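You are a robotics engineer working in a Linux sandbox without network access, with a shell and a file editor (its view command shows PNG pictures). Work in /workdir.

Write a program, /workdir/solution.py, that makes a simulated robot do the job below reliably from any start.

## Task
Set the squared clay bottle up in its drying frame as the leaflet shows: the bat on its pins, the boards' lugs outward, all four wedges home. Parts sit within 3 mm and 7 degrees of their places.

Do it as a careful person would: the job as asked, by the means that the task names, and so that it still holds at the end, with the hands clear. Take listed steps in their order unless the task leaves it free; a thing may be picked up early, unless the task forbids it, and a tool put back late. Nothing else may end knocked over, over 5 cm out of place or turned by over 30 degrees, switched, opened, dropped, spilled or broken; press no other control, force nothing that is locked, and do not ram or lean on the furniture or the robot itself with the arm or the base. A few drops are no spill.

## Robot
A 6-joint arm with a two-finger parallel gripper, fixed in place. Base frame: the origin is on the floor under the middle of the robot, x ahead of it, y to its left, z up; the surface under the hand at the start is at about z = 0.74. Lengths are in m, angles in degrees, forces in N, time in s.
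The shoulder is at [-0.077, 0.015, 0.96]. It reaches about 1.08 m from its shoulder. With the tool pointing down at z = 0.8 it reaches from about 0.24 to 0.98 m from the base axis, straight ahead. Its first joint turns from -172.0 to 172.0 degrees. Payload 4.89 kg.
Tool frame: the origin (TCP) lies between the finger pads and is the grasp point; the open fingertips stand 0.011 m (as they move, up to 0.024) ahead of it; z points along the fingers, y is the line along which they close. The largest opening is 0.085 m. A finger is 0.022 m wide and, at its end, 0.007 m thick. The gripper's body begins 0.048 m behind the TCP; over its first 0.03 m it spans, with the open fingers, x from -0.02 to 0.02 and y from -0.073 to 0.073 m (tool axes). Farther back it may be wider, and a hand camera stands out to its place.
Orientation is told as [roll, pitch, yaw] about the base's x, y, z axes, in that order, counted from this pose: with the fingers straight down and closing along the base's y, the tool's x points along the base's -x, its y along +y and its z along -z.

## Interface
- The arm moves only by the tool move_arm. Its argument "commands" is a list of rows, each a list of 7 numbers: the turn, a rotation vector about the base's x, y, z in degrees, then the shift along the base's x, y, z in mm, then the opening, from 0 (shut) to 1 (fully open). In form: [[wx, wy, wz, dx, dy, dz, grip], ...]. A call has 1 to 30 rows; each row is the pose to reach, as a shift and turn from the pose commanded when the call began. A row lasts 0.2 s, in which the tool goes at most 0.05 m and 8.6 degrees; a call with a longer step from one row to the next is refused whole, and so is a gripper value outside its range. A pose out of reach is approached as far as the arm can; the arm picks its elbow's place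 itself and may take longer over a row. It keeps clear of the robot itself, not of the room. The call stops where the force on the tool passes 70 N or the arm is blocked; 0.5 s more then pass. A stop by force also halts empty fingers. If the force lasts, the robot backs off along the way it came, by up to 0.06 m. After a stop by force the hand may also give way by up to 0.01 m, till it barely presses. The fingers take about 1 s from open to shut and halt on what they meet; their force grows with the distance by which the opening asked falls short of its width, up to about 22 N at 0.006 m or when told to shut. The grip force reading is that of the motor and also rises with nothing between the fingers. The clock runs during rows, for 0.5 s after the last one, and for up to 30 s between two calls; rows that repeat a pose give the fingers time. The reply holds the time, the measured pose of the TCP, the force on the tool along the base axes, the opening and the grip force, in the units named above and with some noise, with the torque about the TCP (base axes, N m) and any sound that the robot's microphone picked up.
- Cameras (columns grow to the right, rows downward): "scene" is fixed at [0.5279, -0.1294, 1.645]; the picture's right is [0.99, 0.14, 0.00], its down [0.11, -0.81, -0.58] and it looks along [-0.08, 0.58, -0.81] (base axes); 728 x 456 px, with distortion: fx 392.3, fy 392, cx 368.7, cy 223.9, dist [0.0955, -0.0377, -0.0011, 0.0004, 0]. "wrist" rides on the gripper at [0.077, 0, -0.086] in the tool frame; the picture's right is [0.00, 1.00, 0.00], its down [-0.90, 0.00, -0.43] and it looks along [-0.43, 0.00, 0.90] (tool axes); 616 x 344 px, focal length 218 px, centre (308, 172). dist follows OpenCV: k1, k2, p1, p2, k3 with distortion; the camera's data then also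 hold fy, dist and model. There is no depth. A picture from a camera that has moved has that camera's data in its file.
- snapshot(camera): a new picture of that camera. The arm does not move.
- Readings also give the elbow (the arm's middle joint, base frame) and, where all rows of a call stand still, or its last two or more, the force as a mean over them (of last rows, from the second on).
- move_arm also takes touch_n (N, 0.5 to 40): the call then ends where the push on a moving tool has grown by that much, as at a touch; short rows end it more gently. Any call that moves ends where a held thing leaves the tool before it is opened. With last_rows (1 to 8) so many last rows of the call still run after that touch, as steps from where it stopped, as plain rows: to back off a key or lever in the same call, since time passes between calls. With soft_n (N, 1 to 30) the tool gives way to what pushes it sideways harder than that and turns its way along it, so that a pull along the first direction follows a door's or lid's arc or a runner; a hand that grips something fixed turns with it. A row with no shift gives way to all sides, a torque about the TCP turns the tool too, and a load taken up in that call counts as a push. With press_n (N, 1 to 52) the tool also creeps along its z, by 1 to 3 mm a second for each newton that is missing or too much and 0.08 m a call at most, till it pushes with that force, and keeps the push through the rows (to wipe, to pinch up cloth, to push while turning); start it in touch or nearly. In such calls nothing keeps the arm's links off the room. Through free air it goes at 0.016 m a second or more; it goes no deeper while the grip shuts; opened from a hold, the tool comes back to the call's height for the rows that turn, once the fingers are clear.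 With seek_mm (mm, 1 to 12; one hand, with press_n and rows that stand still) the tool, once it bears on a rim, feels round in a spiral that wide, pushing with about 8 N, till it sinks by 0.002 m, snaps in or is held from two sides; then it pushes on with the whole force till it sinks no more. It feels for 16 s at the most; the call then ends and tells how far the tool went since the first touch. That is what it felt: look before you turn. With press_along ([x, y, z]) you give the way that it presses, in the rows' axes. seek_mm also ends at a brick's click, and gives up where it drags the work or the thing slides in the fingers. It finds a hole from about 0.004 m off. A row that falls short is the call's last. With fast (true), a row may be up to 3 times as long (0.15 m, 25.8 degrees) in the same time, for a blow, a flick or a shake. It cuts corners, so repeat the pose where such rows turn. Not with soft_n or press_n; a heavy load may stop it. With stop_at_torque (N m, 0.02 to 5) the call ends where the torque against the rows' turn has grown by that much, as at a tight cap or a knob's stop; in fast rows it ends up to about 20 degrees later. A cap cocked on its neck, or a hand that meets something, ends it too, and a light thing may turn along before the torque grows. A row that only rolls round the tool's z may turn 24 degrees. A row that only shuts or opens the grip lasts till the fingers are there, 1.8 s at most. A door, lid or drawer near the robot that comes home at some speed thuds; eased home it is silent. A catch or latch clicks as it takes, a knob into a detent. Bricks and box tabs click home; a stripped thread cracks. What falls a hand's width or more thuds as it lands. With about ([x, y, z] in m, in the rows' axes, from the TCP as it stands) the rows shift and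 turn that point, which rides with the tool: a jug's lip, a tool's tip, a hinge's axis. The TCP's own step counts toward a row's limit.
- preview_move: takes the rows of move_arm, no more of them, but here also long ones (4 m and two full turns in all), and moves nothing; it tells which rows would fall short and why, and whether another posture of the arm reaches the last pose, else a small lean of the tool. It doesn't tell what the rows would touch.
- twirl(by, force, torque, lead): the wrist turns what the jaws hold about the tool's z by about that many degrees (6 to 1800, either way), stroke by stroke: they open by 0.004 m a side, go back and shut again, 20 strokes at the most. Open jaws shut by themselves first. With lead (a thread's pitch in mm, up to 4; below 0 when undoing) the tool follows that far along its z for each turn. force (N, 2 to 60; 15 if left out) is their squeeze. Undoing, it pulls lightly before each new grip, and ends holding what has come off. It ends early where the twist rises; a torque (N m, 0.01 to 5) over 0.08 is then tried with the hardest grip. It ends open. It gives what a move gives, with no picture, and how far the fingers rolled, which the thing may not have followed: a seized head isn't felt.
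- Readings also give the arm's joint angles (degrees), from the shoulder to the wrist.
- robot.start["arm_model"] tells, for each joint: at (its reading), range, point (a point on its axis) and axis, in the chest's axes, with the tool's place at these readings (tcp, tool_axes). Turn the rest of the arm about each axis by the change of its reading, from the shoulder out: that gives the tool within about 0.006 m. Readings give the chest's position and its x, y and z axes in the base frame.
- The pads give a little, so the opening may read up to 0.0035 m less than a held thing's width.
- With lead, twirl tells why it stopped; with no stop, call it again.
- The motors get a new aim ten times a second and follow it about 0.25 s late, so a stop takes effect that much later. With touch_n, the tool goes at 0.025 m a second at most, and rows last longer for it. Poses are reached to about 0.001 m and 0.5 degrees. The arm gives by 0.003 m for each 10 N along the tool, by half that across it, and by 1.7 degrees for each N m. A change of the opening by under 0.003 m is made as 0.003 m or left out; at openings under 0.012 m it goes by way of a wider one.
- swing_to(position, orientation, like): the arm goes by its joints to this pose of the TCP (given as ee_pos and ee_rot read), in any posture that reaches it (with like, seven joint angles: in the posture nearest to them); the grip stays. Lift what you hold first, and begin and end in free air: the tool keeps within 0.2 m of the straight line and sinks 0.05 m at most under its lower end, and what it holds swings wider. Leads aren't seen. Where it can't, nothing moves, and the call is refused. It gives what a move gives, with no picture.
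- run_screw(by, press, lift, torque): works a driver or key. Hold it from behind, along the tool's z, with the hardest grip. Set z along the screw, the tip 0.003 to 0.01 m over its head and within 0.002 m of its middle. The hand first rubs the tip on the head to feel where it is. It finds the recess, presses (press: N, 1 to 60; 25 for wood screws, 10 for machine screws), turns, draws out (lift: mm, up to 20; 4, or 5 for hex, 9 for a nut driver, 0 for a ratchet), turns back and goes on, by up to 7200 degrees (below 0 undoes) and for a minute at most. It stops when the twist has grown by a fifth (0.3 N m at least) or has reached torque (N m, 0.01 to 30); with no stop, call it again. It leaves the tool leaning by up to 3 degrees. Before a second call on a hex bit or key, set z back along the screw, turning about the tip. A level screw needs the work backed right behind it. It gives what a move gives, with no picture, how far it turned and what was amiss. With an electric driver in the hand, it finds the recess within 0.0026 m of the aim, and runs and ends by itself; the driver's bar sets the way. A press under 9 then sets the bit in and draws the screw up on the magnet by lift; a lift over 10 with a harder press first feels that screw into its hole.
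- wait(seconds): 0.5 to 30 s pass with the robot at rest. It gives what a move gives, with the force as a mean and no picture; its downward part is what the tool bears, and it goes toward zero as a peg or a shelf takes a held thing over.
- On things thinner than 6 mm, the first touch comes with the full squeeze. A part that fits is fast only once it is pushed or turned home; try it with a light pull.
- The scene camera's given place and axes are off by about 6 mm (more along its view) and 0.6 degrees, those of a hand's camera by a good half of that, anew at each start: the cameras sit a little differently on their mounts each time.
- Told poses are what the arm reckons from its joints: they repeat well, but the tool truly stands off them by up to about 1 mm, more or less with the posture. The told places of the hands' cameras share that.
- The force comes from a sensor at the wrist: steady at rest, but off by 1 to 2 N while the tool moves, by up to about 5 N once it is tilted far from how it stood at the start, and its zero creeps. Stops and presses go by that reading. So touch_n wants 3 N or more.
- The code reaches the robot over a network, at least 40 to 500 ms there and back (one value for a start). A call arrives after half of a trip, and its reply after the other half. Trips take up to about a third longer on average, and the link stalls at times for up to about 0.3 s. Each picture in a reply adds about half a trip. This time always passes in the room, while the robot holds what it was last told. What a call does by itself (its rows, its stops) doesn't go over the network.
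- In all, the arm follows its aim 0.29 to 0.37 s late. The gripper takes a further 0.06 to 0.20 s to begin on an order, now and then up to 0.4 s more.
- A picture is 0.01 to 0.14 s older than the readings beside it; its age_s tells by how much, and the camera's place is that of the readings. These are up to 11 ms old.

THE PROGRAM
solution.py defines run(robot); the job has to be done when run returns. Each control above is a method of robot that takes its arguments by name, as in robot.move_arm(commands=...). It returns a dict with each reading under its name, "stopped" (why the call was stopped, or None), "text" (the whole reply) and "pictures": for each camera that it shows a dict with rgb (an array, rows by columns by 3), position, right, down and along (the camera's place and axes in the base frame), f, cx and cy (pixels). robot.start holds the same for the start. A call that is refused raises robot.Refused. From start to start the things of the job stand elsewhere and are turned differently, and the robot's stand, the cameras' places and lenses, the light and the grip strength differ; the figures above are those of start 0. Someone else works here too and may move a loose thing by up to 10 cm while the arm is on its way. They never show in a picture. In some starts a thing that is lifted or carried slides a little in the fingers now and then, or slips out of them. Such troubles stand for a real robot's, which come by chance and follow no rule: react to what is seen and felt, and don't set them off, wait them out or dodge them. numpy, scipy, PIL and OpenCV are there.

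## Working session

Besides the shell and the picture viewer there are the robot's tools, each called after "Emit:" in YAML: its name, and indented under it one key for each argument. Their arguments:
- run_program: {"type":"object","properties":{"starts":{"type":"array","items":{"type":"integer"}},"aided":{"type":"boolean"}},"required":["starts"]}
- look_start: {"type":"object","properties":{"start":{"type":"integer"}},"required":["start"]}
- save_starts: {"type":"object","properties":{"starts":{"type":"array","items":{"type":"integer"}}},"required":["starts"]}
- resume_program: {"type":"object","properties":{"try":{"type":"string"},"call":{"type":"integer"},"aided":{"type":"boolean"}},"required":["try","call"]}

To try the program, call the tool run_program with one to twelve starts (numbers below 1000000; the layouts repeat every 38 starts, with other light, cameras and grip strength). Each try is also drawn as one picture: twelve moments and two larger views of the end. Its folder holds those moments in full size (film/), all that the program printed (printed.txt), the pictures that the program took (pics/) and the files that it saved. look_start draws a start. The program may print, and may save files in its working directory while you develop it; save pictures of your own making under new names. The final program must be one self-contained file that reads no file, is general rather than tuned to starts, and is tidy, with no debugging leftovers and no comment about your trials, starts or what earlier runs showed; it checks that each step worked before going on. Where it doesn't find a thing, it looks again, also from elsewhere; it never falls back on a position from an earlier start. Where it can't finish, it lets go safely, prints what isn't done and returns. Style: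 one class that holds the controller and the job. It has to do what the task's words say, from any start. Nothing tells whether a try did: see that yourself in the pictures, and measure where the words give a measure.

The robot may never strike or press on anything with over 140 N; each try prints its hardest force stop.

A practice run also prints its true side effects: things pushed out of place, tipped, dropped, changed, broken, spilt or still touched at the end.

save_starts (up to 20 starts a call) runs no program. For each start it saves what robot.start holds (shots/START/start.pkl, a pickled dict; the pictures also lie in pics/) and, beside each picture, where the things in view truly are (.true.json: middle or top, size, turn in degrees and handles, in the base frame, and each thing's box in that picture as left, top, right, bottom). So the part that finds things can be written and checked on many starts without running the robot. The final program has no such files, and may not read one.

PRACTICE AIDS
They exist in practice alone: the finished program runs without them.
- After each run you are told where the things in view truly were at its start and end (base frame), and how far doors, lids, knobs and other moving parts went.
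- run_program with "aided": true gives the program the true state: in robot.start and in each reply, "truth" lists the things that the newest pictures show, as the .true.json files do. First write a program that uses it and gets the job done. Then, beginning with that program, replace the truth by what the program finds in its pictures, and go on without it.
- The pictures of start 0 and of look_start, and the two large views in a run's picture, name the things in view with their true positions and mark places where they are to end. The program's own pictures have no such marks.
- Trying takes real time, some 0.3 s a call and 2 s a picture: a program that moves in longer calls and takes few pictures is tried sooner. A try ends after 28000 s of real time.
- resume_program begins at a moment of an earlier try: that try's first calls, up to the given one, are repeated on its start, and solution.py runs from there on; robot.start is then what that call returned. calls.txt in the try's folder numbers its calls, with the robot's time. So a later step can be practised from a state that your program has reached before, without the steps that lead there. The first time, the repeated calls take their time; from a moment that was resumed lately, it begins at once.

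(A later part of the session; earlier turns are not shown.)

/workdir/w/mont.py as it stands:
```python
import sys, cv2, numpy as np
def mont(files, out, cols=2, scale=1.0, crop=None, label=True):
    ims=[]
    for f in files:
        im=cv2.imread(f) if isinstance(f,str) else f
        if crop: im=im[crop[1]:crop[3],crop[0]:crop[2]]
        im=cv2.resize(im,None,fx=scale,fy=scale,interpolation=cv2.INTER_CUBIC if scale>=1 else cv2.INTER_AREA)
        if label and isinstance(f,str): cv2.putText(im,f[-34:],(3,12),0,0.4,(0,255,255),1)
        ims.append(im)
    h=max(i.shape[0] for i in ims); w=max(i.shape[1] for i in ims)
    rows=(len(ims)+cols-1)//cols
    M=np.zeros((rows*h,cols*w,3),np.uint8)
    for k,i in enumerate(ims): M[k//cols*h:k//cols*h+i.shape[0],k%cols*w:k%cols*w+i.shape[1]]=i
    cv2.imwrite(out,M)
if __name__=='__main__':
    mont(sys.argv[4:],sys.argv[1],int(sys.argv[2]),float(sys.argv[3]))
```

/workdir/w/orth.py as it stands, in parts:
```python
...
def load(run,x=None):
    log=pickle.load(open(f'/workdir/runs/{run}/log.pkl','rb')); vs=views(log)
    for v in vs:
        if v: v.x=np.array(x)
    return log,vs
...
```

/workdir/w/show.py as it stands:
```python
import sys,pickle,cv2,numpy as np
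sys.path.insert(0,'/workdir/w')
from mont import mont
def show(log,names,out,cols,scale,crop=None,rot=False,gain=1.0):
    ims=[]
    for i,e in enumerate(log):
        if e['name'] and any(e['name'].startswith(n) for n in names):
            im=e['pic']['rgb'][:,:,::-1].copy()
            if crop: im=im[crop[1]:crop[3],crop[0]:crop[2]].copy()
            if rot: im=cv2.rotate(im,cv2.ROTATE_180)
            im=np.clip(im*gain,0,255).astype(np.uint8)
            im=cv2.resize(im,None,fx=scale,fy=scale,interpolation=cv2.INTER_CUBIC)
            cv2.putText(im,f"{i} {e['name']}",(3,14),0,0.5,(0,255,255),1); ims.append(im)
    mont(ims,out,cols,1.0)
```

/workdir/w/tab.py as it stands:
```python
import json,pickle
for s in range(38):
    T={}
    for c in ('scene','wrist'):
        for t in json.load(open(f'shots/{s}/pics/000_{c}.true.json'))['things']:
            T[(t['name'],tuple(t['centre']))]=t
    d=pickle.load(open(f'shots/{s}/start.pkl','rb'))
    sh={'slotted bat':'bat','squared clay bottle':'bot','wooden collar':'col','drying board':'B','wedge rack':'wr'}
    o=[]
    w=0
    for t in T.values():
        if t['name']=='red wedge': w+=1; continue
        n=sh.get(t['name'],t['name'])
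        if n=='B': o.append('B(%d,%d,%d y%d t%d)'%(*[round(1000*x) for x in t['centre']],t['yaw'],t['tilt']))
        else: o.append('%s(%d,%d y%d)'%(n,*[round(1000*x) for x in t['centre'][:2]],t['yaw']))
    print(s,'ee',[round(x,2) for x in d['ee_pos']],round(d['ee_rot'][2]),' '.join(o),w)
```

View /workdir/start0/pics/000_scene.png

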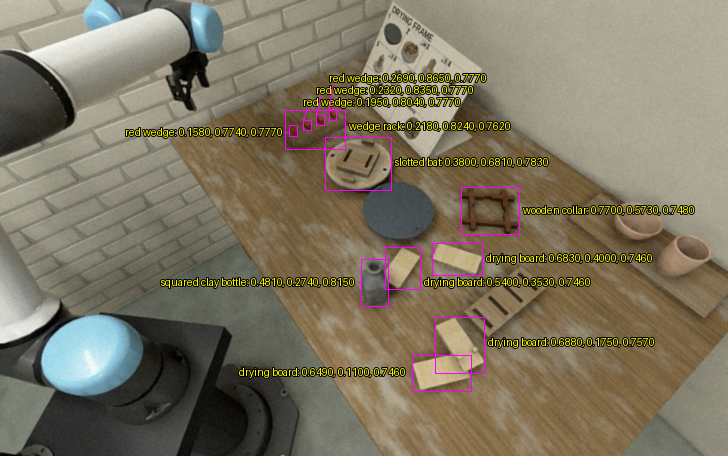

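```bash
cd /workdir; python w/tab.py; cat solution.py
```

```text
0 ee [-0.01, 0.63, 1.02] 0 bat(380,681 y-13) bot(481,274 y23) col(770,573 y-178) B(688,175,757 y-147 t85) B(649,110,746 y-68 t84) B(540,353,746 y-25 t84) B(683,400,746 y72 t84) wr(218,824 y-51) 4
1 ee [0.03, 0.58, 1.1] 0 bat(341,620 y0) bot(538,350 y25) col(687,447 y93) B(502,196,746 y108 t84) B(776,111,746 y104 t84) B(854,403,746 y180 t84) B(923,312,746 y-12 t84) wr(170,754 y-44) 4
2 ee [0.53, 0.07, 1.05] 0 bat(444,658 y-10) bot(622,570 y137) col(779,446 y-65) B(575,210,746 y143 t84) B(953,213,746 y-63 t84) B(579,92,746 y-69 t84) B(734,196,770 y45 t78) board rack(795,223 y-45) 4
3 ee [-0.06, 0.64, 1.03] 0 bat(319,637 y-38) bot(573,289 y32) col(736,514 y161) B(373,306,746 y143 t84) B(488,119,746 y103 t84) B(397,112,746 y-162 t84) B(673,386,798 y-33 t0) wr(161,776 y-64) 4
4 ee [0.44, 0.22, 1.02] 0 bat(357,650 y-6) bot(868,339 y9) col(721,485 y-45) B(580,70,746 y80 t84) B(854,215,798 y-89 t0) B(727,61,746 y-62 t84) B(536,349,746 y107 t84) board rack(725,223 y-45) 4
5 ee [0.18, 0.54, 1.04] 0 bat(321,763 y-41) bot(424,643 y-34) col(610,561 y-64) B(543,438,746 y82 t84) B(408,248,746 y94 t84) B(455,387,746 y-138 t84) B(527,293,746 y-14 t84) wr(133,855 y-73) 4
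6 ee [0.43, 0.26, 1.07] 0 bat(400,680 y-10) bot(592,409 y-30) col(811,591 y43) B(695,339,746 y-116 t84) B(432,339,746 y106 t84) B(640,449,746 y-136 t84) B(590,224,798 y113 t0) 4
7 ee [0.56, 0.05, 1.01] 0 bat(360,623 y-24) bot(621,297 y-40) col(711,454 y49) B(802,113,746 y160 t84) B(825,363,746 y-52 t84) B(439,122,746 y84 t84) B(528,269,746 y-131 t84) board rack(725,223 y-45) 4
8 ee [0.52, 0.39, 1.07] 0 bat(440,699 y-31) bot(648,570 y144) col(782,471 y-65) B(412,419,746 y4 t84) B(656,258,798 y115 t0) B(868,146,798 y73 t0) B(486,248,746 y110 t84) 4
9 ee [0.56, -0.02, 1.09] 0 bat(593,169 y-82) bot(757,-7 y-154) col(782,-235 y-41) B(801,-426,746 y-153 t84) B(599,-530,746 y-27 t84) B(468,-310,746 y125 t84) B(622,-207,746 y170 t84) 4
10 ee [0.57, 0.07, 1.02] 0 bat(684,211 y-74) bot(751,-7 y168) col(798,-168 y157) B(395,-337,798 y32 t0) B(468,-253,746 y18 t84) B(467,-170,756 y176 t84) B(606,-279,746 y-79 t84) wr(564,412 y-69) leaflet(943,224 y-90) 4
11 ee [0.35, 0.27, 1.01] 0 bat(508,674 y-32) bot(753,325 y150) col(900,461 y-57) B(486,280,746 y156 t84) B(997,300,749 y-175 t90) B(942,112,746 y38 t84) B(747,533,746 y-68 t84) 4
12 ee [-0.12, 0.5, 1.02] 0 bat(294,738 y-2) bot(338,342 y48) col(654,552 y-52) B(523,105,746 y113 t84) B(381,166,746 y-30 t84) B(454,386,746 y-87 t84) B(606,343,766 y-155 t74) 4
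13 ee [0.26, 0.41, 1.09] 0 bat(350,725 y-43) bot(281,409 y133) col(600,519 y-163) B(751,448,798 y-113 t0) B(643,100,749 y158 t90) B(352,305,746 y-92 t84) B(475,248,746 y-38 t84) 4
14 ee [0.52, 0.34, 1.04] 0 bat(278,560 y-21) bot(496,317 y63) col(690,400 y-52) B(815,544,746 y122 t84) B(788,108,746 y-50 t84) B(514,597,746 y49 t84) B(569,194,746 y5 t84) board rack(725,223 y-45) 4
15 ee [0.35, 0.29, 1.04] 0 bat(262,703 y-21) bot(371,421 y37) col(689,531 y-52) B(506,462,746 y87 t84) B(760,450,749 y-102 t83) B(430,270,746 y12 t84) B(697,132,746 y-6 t84) board rack(689,329 y-45) 4
16 ee [0.31, 0.49, 1.11] 0 bat(369,665 y-53) bot(564,292 y11) col(734,528 y94) B(578,83,798 y61 t0) B(899,384,746 y18 t84) B(639,393,746 y107 t84) B(573,172,746 y138 t84) 4
17 ee [0.59, -0.13, 1.01] 0 bat(588,189 y-90) bot(424,-117 y-48) col(842,-191 y53) B(809,-393,746 y-2 t84) B(432,-298,746 y130 t84) B(616,-226,746 y-47 t84) B(395,-412,746 y-100 t84) board rack(620,-405 y-90) 4
18 ee [0.54, 0.07, 1.06] 0 bat(347,845 y-44) bot(427,285 y-82) col(672,564 y-22) B(583,389,746 y38 t84) B(829,332,798 y-49 t0) B(367,419,746 y123 t84) B(708,163,746 y104 t84) 4
19 ee [0.34, 0.43, 1.07] 0 bat(426,643 y-52) bot(361,470 y92) col(712,483 y-5) B(503,297,798 y81 t0) B(753,306,746 y134 t84) B(664,391,754 y-60 t91) B(440,181,746 y-14 t84) 4
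20 ee [0.12, 0.46, 1.01] 0 bat(231,576 y-43) bot(383,272 y46) col(662,532 y176) B(668,42,749 y-157 t90) B(502,137,746 y142 t84) B(813,220,746 y115 t84) B(413,124,749 y166 t90) wr(132,714 y-36) 4
21 ee [0.53, 0.17, 1.08] 0 bat(299,617 y-29) bot(394,249 y168) col(697,382 y-46) B(478,174,746 y134 t84) B(556,77,746 y-104 t84) B(840,437,746 y-129 t84) B(656,532,746 y-7 t84) board rack(725,223 y-45) 4
22 ee [0.53, 0.17, 1.03] 0 bat(291,631 y-34) bot(460,237 y-112) col(737,518 y-83) B(743,252,806 y-35 t0) B(580,349,746 y157 t84) B(554,171,746 y74 t84) B(722,93,798 y46 t0) board rack(790,319 y-35) 4
23 ee [0.42, 0.47, 1.1] 0 bat(377,707 y-51) bot(474,315 y-173) col(685,466 y-44) B(842,330,749 y138 t90) B(604,267,769 y-135 t67) B(595,586,746 y59 t84) B(813,215,746 y-43 t84) 4
24 ee [0.56, 0.02, 1.11] 0 bat(395,681 y-29) bot(781,124 y-149) col(822,569 y70) B(465,404,746 y125 t84) B(984,445,746 y22 t84) B(614,329,746 y7 t84) B(689,471,746 y-124 t84) 4
25 ee [0.55, -0.05, 1.02] 0 bat(427,625 y-35) bot(608,519 y-13) col(803,432 y71) B(589,267,746 y158 t84) B(812,-17,746 y121 t84) B(930,296,746 y-90 t84) B(840,18,764 y-64 t85) board rack(795,152 y-45) 4
26 ee [0.2, 0.5, 1.0] 0 bat(434,601 y-31) bot(353,404 y-135) col(771,431 y54) B(766,24,798 y-145 t0) B(521,155,746 y17 t84) B(940,358,746 y81 t84) B(656,307,746 y-43 t84) wr(295,762 y-44) 4
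27 ee [0.54, 0.14, 1.04] 0 bat(454,757 y-24) bot(657,679 y21) col(814,529 y-31) B(735,137,749 y161 t90) B(674,364,798 y-42 t0) B(813,139,749 y150 t90) B(446,282,746 y76 t84) 4
28 ee [0.15, 0.43, 1.07] 0 bat(278,741 y-35) bot(545,398 y116) col(688,591 y-179) B(317,447,746 y-2 t84) B(588,94,760 y66 t90) B(505,215,749 y-159 t90) B(600,128,746 y-24 t84) 4
29 ee [0.56, -0.0, 1.02] 0 bat(411,694 y-13) bot(415,354 y-59) col(600,341 y133) B(874,376,746 y-28 t84) B(908,284,749 y158 t90) B(642,534,746 y-63 t84) B(857,158,746 y-69 t84) board rack(760,258 y-45) 4
30 ee [0.37, 0.27, 1.05] 0 bat(354,724 y-27) bot(685,184 y95) col(713,579 y-2) B(848,467,746 y44 t84) B(634,327,746 y124 t84) B(402,405,746 y-141 t84) B(501,375,746 y135 t84) 4
31 ee [0.59, 0.11, 1.07] 0 bat(262,663 y-28) bot(536,392 y41) col(748,566 y-121) B(797,207,746 y-51 t84) B(543,129,746 y64 t84) B(347,338,746 y49 t84) B(554,289,746 y-45 t84) board rack(725,294 y-45) 4
32 ee [0.2, 0.4, 1.1] 0 bat(400,607 y-38) bot(537,201 y31) col(636,332 y161) B(754,411,752 y129 t95) B(901,290,746 y-26 t84) B(766,13,746 y-81 t84) B(832,107,746 y124 t84) 4
33 ee [0.32, 0.42, 1.02] 0 bat(296,752 y-18) bot(351,286 y-104) col(566,548 y-133) B(730,480,746 y-102 t84) B(613,119,746 y121 t84) B(464,226,746 y7 t84) B(610,406,746 y-34 t84) board rack(654,294 y-45) 4
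34 ee [0.46, 0.4, 1.02] 0 bat(271,709 y1) bot(508,358 y29) col(603,490 y-40) B(757,249,746 y-48 t84) B(616,167,746 y-80 t84) B(290,373,746 y31 t84) B(500,157,746 y13 t84) board rack(654,293 y-45) 4
35 ee [0.41, 0.22, 1.06] 0 bat(287,648 y0) bot(388,320 y127) col(603,503 y-131) B(375,178,746 y-31 t84) B(553,297,746 y-37 t84) B(769,62,749 y-169 t90) B(769,392,746 y50 t84) board rack(689,258 y-45) 4
36 ee [0.51, 0.32, 1.05] 0 bat(348,559 y-27) bot(660,299 y81) col(751,432 y32) B(942,177,746 y12 t84) B(633,127,746 y152 t84) B(957,408,746 y98 t84) B(441,277,746 y78 t84) board rack(795,223 y-45) 4
37 ee [0.56, 0.02, 1.05] 0 bat(384,537 y-24) bot(644,383 y-168) col(439,129 y149) B(582,24,798 y-36 t0) B(543,184,753 y132 t98) B(702,28,746 y77 t84) B(926,295,746 y-121 t84) board rack(795,152 y-45) 4
import numpy as np, time, pickle, json
from scipy.spatial.transform import Rotation as Rot
np.set_printoptions(precision=4,suppress=True,linewidth=150)
R0=np.diag([-1.,1.,-1.])
def rpy2R(r): return Rot.from_euler('xyz',r,degrees=True).as_matrix()@R0
def R2rpy(R): return Rot.from_matrix(R@R0).as_euler('xyz',degrees=True)
def rv(v): return Rot.from_rotvec(v,degrees=True).as_matrix()
def Rz(a): return rv([0,0,a])
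CAM=np.array([0.077,0,-0.086])
def ik(p,R):
    z=R[:,2]; W=np.array(p)-0.242*z-[0.06,0,0.96]
    rho=np.hypot(W[0],W[1]); j1=np.arctan2(W[1],W[0])-np.arcsin(0.134/rho)
    u=np.array([np.cos(j1),np.sin(j1),0]); v=np.array([-u[1],u[0],0])
    n=np.cross(z,v); n/=np.linalg.norm(n)
    w1=W-0.1*n; a,b=w1@u,w1[2]; d=np.hypot(a,b)
    c=(d*d-0.425**2-0.392**2)/(2*0.425*0.392)
    if abs(c)>1: return None
    j4=np.arccos(c); j2=np.arctan2(a,b)-np.arctan2(0.392*np.sin(j4),0.425+0.392*c)
    th=np.arctan2(n@u,n[2]); j5=j2+j4+np.pi/2-th
    j6=np.arccos(z@v); j7=np.arctan2(n@R[:,1],-n@R[:,0])
    return np.degrees([j1,j2,0,j4,j5,j6,j7])
class Arm:
    def __init__(s,robot):
        s.robot=robot; s.last=robot.start
        s.p=np.array(s.last['ee_pos'],float); s.R=rpy2R(s.last['ee_rot']); s.g=1.0
        s.log=[]
    def sync(s):
        s.p=np.array(s.last['ee_pos'],float); s.R=rpy2R(s.last['ee_rot'])
    def go(s,p=None,R=None,g=None,step=0.04,ang=8,hold=1,**kw):
        p=s.p if p is None else np.array(p,float); R=s.R if R is None else R; g=s.g if g is None else g
        w=Rot.from_matrix(R@s.R.T).as_rotvec(degrees=True); d=p-s.p
        n=int(max(1,np.ceil(np.linalg.norm(d)/step),np.ceil(np.linalg.norm(w)/ang)))
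        while n>0:
            m=min(n,28)
            rows=[list(w*k/n)+list(1000*d*k/n)+[g] for k in range(1,m+1)]
            if m==n: rows+=[rows[-1]]*min(hold,30-m)
            s.last=s.robot.move_arm(commands=[[float(x) for x in r] for r in rows],**kw)
            s.g=g
            if s.last['stopped']:
                print('stopped',s.last['stopped'],s.last['ee_pos'],s.last['force']); s.sync(); return s.last
            s.p=s.p+d*m/n; s.R=rv(w*m/n)@s.R
            d=d*(n-m)/n; w=w*(n-m)/n; n-=m
        return s.last
    def exact(s,p,R,n=2):
        for i in range(n):
            d=np.array(p)-s.last['ee_pos']; w=Rot.from_matrix(R@rpy2R(s.last['ee_rot']).T).as_rotvec(degrees=True)
            print('  err',(d*1e3).round(2),w.round(2))
            s.last=s.robot.move_arm(commands=[[*map(float,w),*map(float,d*1e3),s.g]]*2)
        d=np.array(p)-s.last['ee_pos']; w=Rot.from_matrix(R@rpy2R(s.last['ee_rot']).T).as_rotvec(degrees=True)
        print('  err',(d*1e3).round(2),w.round(2)); s.p=np.array(p,float); s.R=R
    def show(s,tag=''):
        r=s.last; print(tag,'t',r['t'],'p',r['ee_pos'],r['ee_rot'],'F',r['force'],'T',r['torque'],'w',r['grip_width'],r['grip_force'],r['stopped'])
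    def touch(s,d,n=4,step=0.002):
        d=np.array(d); m=int(min(30,np.ceil(np.linalg.norm(d)/step)))
        s.last=s.robot.move_arm(commands=[[0,0,0,*map(float,d*1e3*k/m),s.g] for k in range(1,m+1)],touch_n=n); s.sync(); s.show('touch')
    def travel(s,p,R,zsafe=0.98):
        q=ik(p,R)
        if q is None or abs(q[6])>172: print('unreachable',p,R2rpy(R),q); return False
        if s.p[2]<zsafe: s.go([s.p[0],s.p[1],zsafe],hold=0)
        up=np.array([p[0],p[1],max(p[2],zsafe)])
        if ik(up,R) is None: up=np.array(p)
        q0=s.last['joint angles']
        if abs(q[6]-q0[6])>100:
            s.go((s.p+up)/2,s.R@rv([0,0,(q[6]-q0[6])/2]),hold=0)
        s.go(up,R,hold=0); s.go(p,R); return True
    def snap(s,cam='wrist',name=None):
        r=s.robot.snapshot(camera=cam)
        s.log.append(dict(name=name,cam=cam,pic=r['pictures'][cam],read={k:v for k,v in s.last.items() if k not in('pictures',)},truth=r.get('truth'),p=s.p.copy(),R=s.R.copy()))
        return r
    def view(s,target,dist,az,tilt,off=12):
        R=Rz(az)@rv([0,-(tilt-25.5+off),0])@R0
        ray=Rz(az)@np.array([np.sin(np.radians(tilt)),0,-np.cos(np.radians(tilt))])
        c=np.array(target)-dist*ray
        return c-R@CAM,R
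    def save(s,fn='log.pkl'):
        pickle.dump(s.log,open(fn,'wb'))
def run(robot):
    a=Arm(robot)
    def shoot(name,t,d,az,tilt,off=12):
        p,R=a.view(t,d,az,tilt,off)
        if a.travel(p,R): a.snap(name=name)
    shoot('wheel',[0.482,0.481,0.77],0.28,45,68,20)
    shoot('wheel',[0.482,0.481,0.78],0.2,45,30,5)
    shoot('wheel',[0.482,0.481,0.78],0.2,135,20,5)
    shoot('stand',[0.29,0.63,0.76],0.28,60,72,22)
    # wedge, by its ends
    R=rpy2R([0,0,71]); p=np.array([0.1538,0.7056,0.815])
    a.go(g=0.5); a.travel(p+[0,0,0.03],R,0.9); a.go(p,R); a.go(g=0.2); a.show('wedge'); a.snap(name='wedge')
    a.go(p+[0,0,0.05],step=0.01); a.show('wedge'); a.snap(name='wedge')
    a.travel([0.1,0.55,0.85],rpy2R([0,0,71]),0.87); a.snap(name='wedge')
    a.travel(p+[0,0,0.05],R,0.87); a.touch([0,0,-0.055]); a.go(g=0.4); a.go(p+[0,0,0.05])
    R=rpy2R([0,0,-19]); a.go(R=R); a.go(p); a.go(g=0.0); a.show('wedge'); a.snap(name='wedge')
    a.go(p+[0,0,0.05],step=0.01); a.show('wedge'); a.snap(name='wedge')
    a.travel([0.1,0.55,0.85],R,0.87); a.snap(name='wedge')
    c=np.array([-0.2063,0.4809,1.6847]); al=np.array([0.5887,-0.0069,-0.8083]); dn=np.array([-0.8083,0.0095,-0.5887]); rt=np.cross(dn,al)
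    P=c+0.42*al+0.05*dn
    a.travel([0.1,0.5,1.2],rpy2R([0,0,0]))
    a.go(P,np.c_[np.cross(rt,dn),rt,dn]); a.show(); a.snap('scene','hand')
    a.go(P,np.c_[-rt,np.cross(dn,-rt),dn]); a.show(); a.snap('scene','hand')
    a.go([0.1,0.5,1.2],rpy2R([0,0,0]))
    a.travel(p+[0,0,0.05],R,0.87); a.touch([0,0,-0.055]); a.go(g=0.4); a.go(p+[0,0,0.05],g=0.4)
    # board in the rack, by its edges
    R=rpy2R([0,0,55]); p=np.array([0.7448,0.2551,0.864+0.005])
    a.travel(p+[0,0,0.04],R); a.go(g=0.8); a.snap(name='board'); a.go(p); a.go(g=0.5); a.show('board'); a.snap(name='board')
    a.go(p+[0,0,0.05],step=0.01); a.show('board'); a.snap(name='board')
    a.travel([0.1,0.5,1.2],rpy2R([0,0,0]),1.05); a.snap(name='board')
    P=c+0.42*al+0.0*dn
    a.go(P,np.c_[np.cross(rt,dn),rt,dn]); a.show(); a.snap('scene','hand')
    a.go(P,np.c_[-rt,np.cross(dn,-rt),dn]); a.show(); a.snap('scene','hand')
    a.save()
```

```bash
cd /workdir; python - <<'E'
import sys; sys.path.insert(0,'w')
from show import *
for r in ('004_start10','005_start22','006_start22','007_start22'):
    try:
        log=pickle.load(open(f'runs/{r}/log.pkl','rb')); print(r,[ (i,e['name']) for i,e in enumerate(log)])
    except Exception as e: print(r,e)
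log=pickle.load(open('runs/005_start22/log.pkl','rb'))
show(log[:12],[''],'w/m1.png',3,0.9,gain=1.3)
E
```

```text
004_start10 tuple indices must be integers or slices, not str
005_start22 [(0, 'leaf2'), (1, 'leaf3'), (2, 'leaf4'), (3, 'leaf5'), (4, 'bat'), (5, 'bat'), (6, 'bat'), (7, 'bat'), (8, 'bat'), (9, 'bat'), (10, 'bat'), (11, 'wedge'), (12, 'wedge'), (13, 'wedge'), (14, 'wedge'), (15, 'wheel'), (16, 'wheel'), (17, 'wheel'), (18, 'collar'), (19, 'collar'), (20, 'collar'), (21, 'rack'), (22, 'rack'), (23, 'board'), (24, 'board'), (25, 'board'), (26, 'board'), (27, 'bottle'), (28, 'bottle'), (29, 'bottle'), (30, 'bottle'), (31, 'flat'), (32, 'flat'), (33, 'hand'), (34, 'hand'), (35, 'hand')]
006_start22 [(0, 'g1.00'), (1, 'g0.85'), (2, 'g0.71'), (3, 'g0.64'), (4, 'g0.50'), (5, 'g0.33'), (6, 'g0.16'), (7, 'g0.00'), (8, 'over'), (9, 'in'), (10, 'over'), (11, 'in'), (12, 'grip'), (13, 'lift'), (14, 'lift')]
007_start22 [(0, 'wheel'), (1, 'wheel'), (2, 'wheel'), (3, 'stand'), (4, 'wedge'), (5, 'wedge'), (6, 'wedge'), (7, 'wedge'), (8, 'wedge'), (9, 'wedge'), (10, 'hand'), (11, 'hand'), (12, 'board'), (13, 'board'), (14, 'board'), (15, 'board'), (16, 'hand'), (17, 'hand')]
```

View /workdir/w/m1.png

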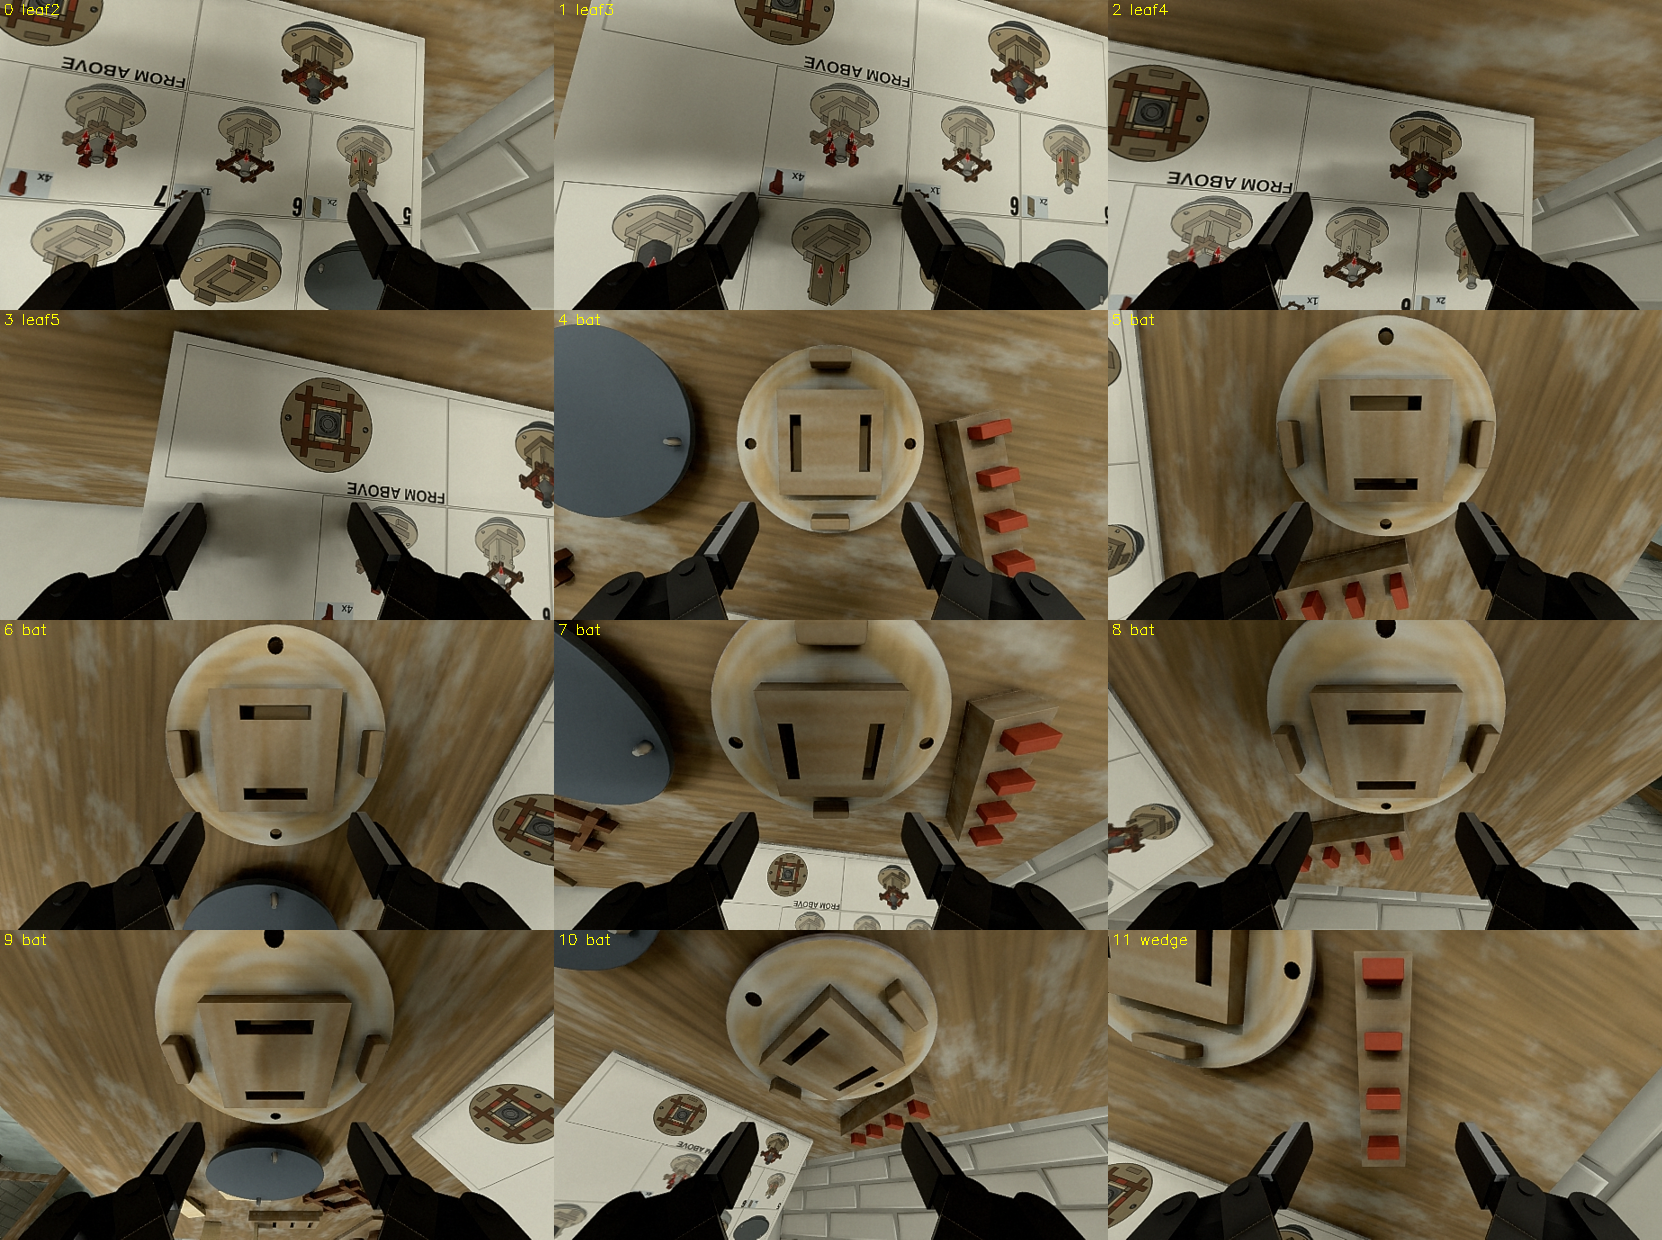

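```bash
cd /workdir; python - <<'E'
import sys; sys.path.insert(0,'w')
from show import *
log=pickle.load(open('runs/005_start22/log.pkl','rb'))
show(log[12:33],[''],'w/m1.png',3,0.85,gain=1.3)
log=pickle.load(open('runs/007_start22/log.pkl','rb'))
l2=pickle.load(open('runs/006_start22/log.pkl','rb'))
show([e for e in log if e['cam']=='wrist']+l2[11:],[''],'w/m2.png',3,0.85,gain=1.3)
E
```

```text
(no output)
```

View /workdir/w/m1.png

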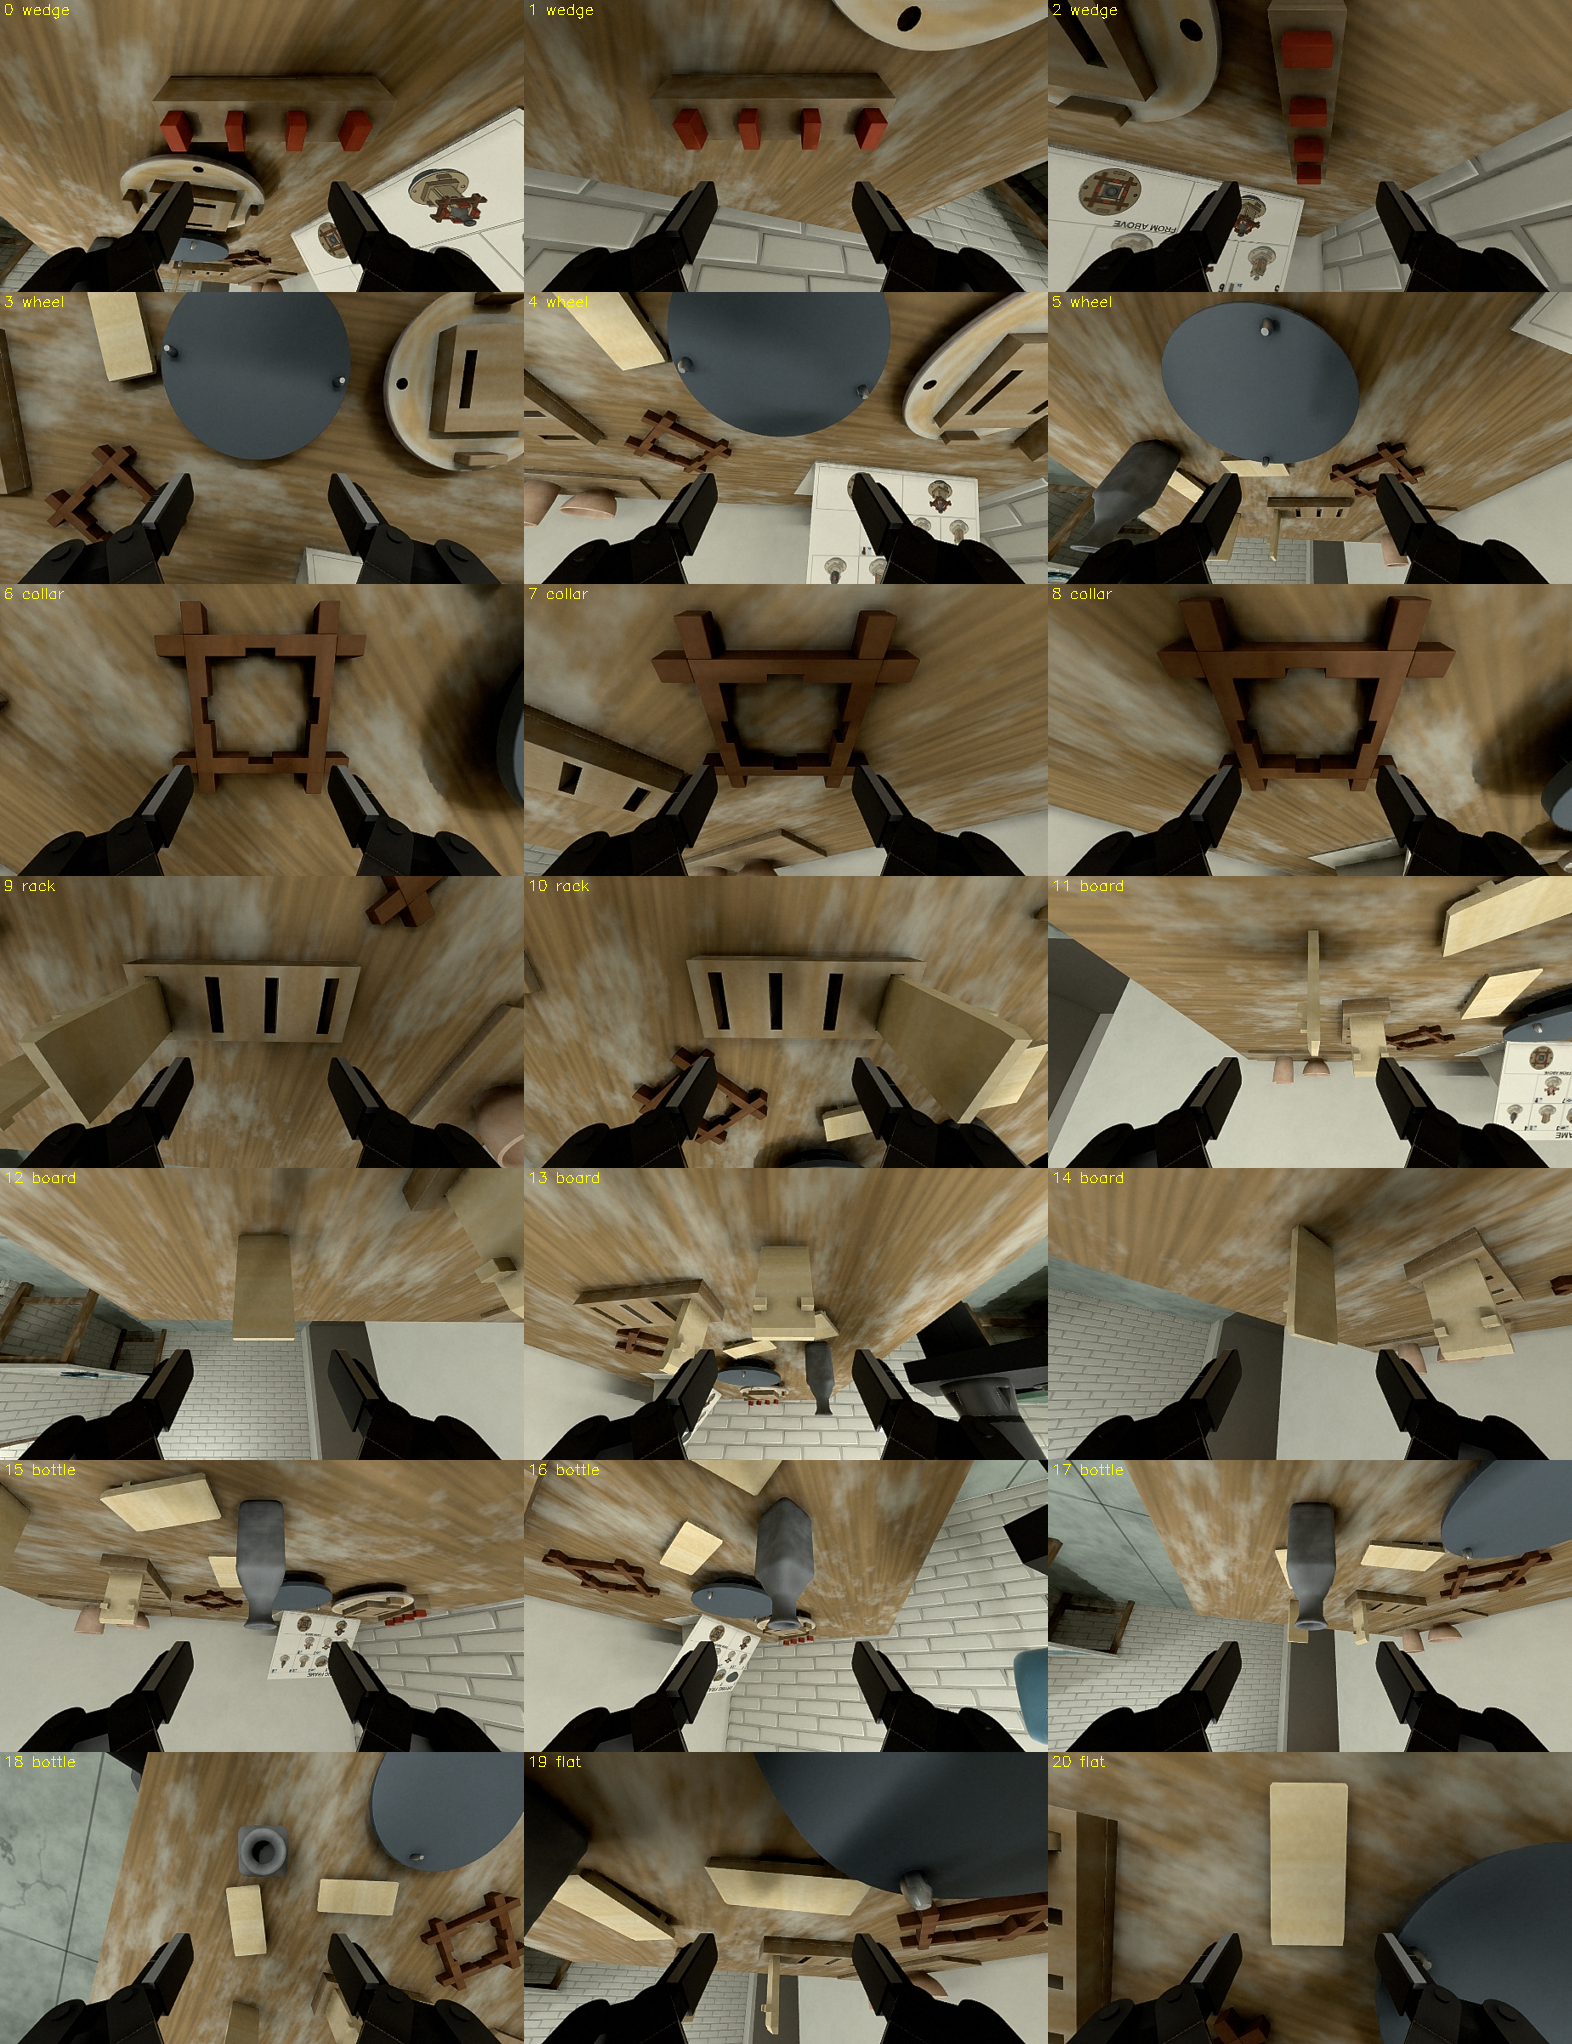

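View /workdir/w/m2.png

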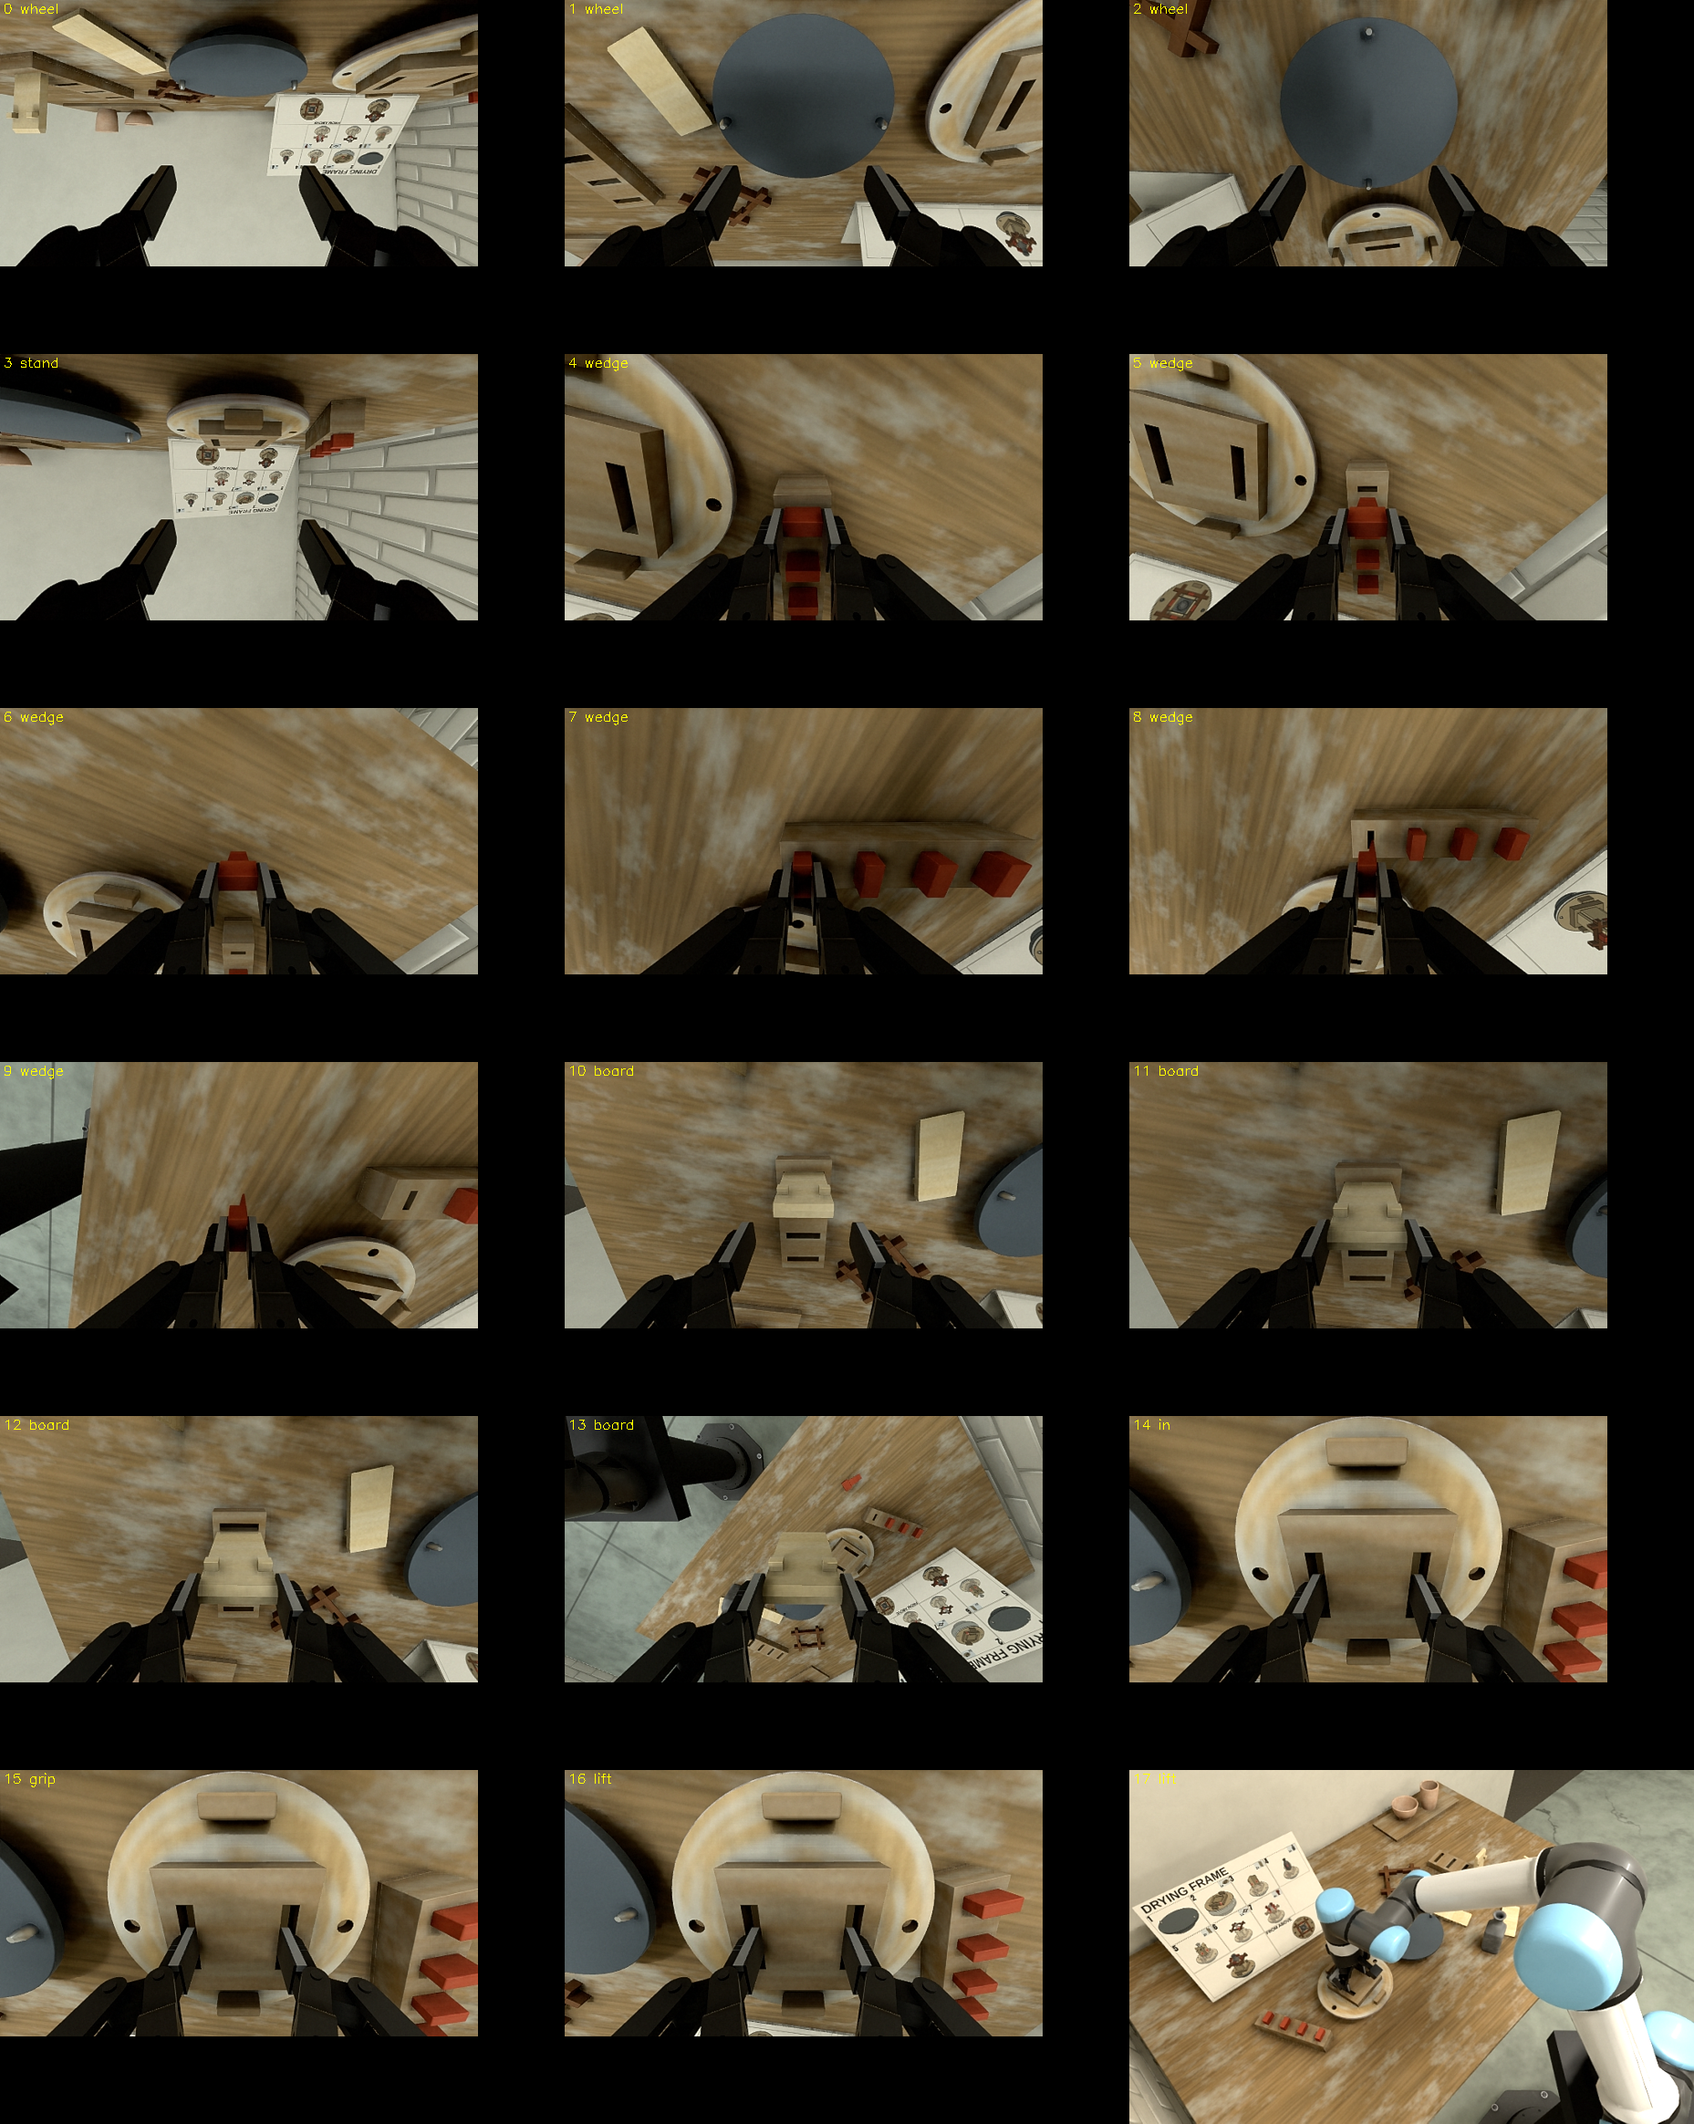

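```bash
cd /workdir; ls runs/007_start22; cat runs/007_start22/printed.txt | cut -c1-260; sed -n 1,200p runs/007_start22/calls.txt | cut -c1-200 | sed -n 55,100p
```

```text
calls.txt
film
film.png
log.pkl
pics
printed.txt
solution.py
wedge t 32.2 p [0.1536, 0.7055, 0.8151] [-0.1, -0.1, 70.9] F [-0.7, 0.0, 0.5] T [0.01, -0.08, 0.04] w 0.0281 22.3 None
wedge t 34.6 p [0.1537, 0.7053, 0.865] [-0.1, 0.0, 70.9] F [-0.2, 0.2, -0.6] T [-0.02, -0.04, -0.01] w 0.0281 22.6 None
touch t 49.1 p [0.1534, 0.7057, 0.815] [-0.1, -0.1, 70.9] F [0.3, -0.2, 0.0] T [0.03, 0.03, 0.03] w 0.0281 22.4 stopped in row 28: the force on the tool changed by as much as was asked; the commanded pose now lies on the row's line, as far along as the tool go
wedge t 58.4 p [0.1541, 0.7057, 0.815] [0.1, 0.2, -19.0] F [0.5, -0.3, 0.4] T [0.05, 0.06, 0.04] w 0.0127 23.0 None
wedge t 60.8 p [0.1541, 0.7053, 0.865] [0.1, 0.2, -19.0] F [-0.3, -0.1, -0.2] T [0.02, -0.04, 0.0] w 0.0127 23.0 None
 t 72.8 p [0.0605, 0.4914, 1.2464] [27.0, -16.5, 62.5] F [-0.8, -1.6, -1.4] T [0.29, -0.07, -0.12] w 0.0127 22.3 None
 t 74.1 p [0.0606, 0.4913, 1.2463] [27.0, -16.4, 62.5] F [-0.6, -1.5, -1.0] T [0.26, -0.08, -0.11] w 0.0127 23.0 None
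touch t 85.6 p [0.1141, 0.6972, 0.8567] [27.0, -16.8, 44.2] F [-1.2, -1.5, -1.2] T [0.29, -0.15, -0.1] w 0.0127 22.4 None
board t 100.9 p [0.7447, 0.2545, 0.869] [-0.2, 0.0, 55.0] F [-0.4, 0.2, 0.8] T [-0.02, -0.06, 0.01] w 0.0541 22.6 None
board t 103.3 p [0.7452, 0.2544, 0.9181] [-0.2, 0.0, 54.9] F [-0.6, 0.0, -0.9] T [0.0, -0.1, 0.01] w 0.0541 22.6 None
 t 117.4 p [0.0408, 0.4776, 1.3445] [0.0, -54.0, 178.9] F [0.6, -2.6, -0.6] T [0.27, -0.01, -0.33] w 0.0541 22.6 None
 t 119.8 p [0.0398, 0.479, 1.3446] [-38.6, -40.3, -130.0] F [0.8, -2.2, -1.0] T [0.28, 0.08, -0.29] w 0.0541 23.1 None
55 85.6 s move_arm
56 87.2 s move_arm
57 88.5 s move_arm
58 89.9 s move_arm
59 94.6 s move_arm
60 96.0 s move_arm
61 97.8 s move_arm
62 97.9 s snapshot
63 99.3 s move_arm
64 100.9 s move_arm
65 101.1 s snapshot
66 103.3 s move_arm
67 103.5 s snapshot
68 105.1 s move_arm
69 107.7 s move_arm
70 110.4 s move_arm
71 111.6 s move_arm
72 111.8 s snapshot
73 117.4 s move_arm
74 117.6 s snapshot
75 119.8 s move_arm
76 120.0 s snapshot
```

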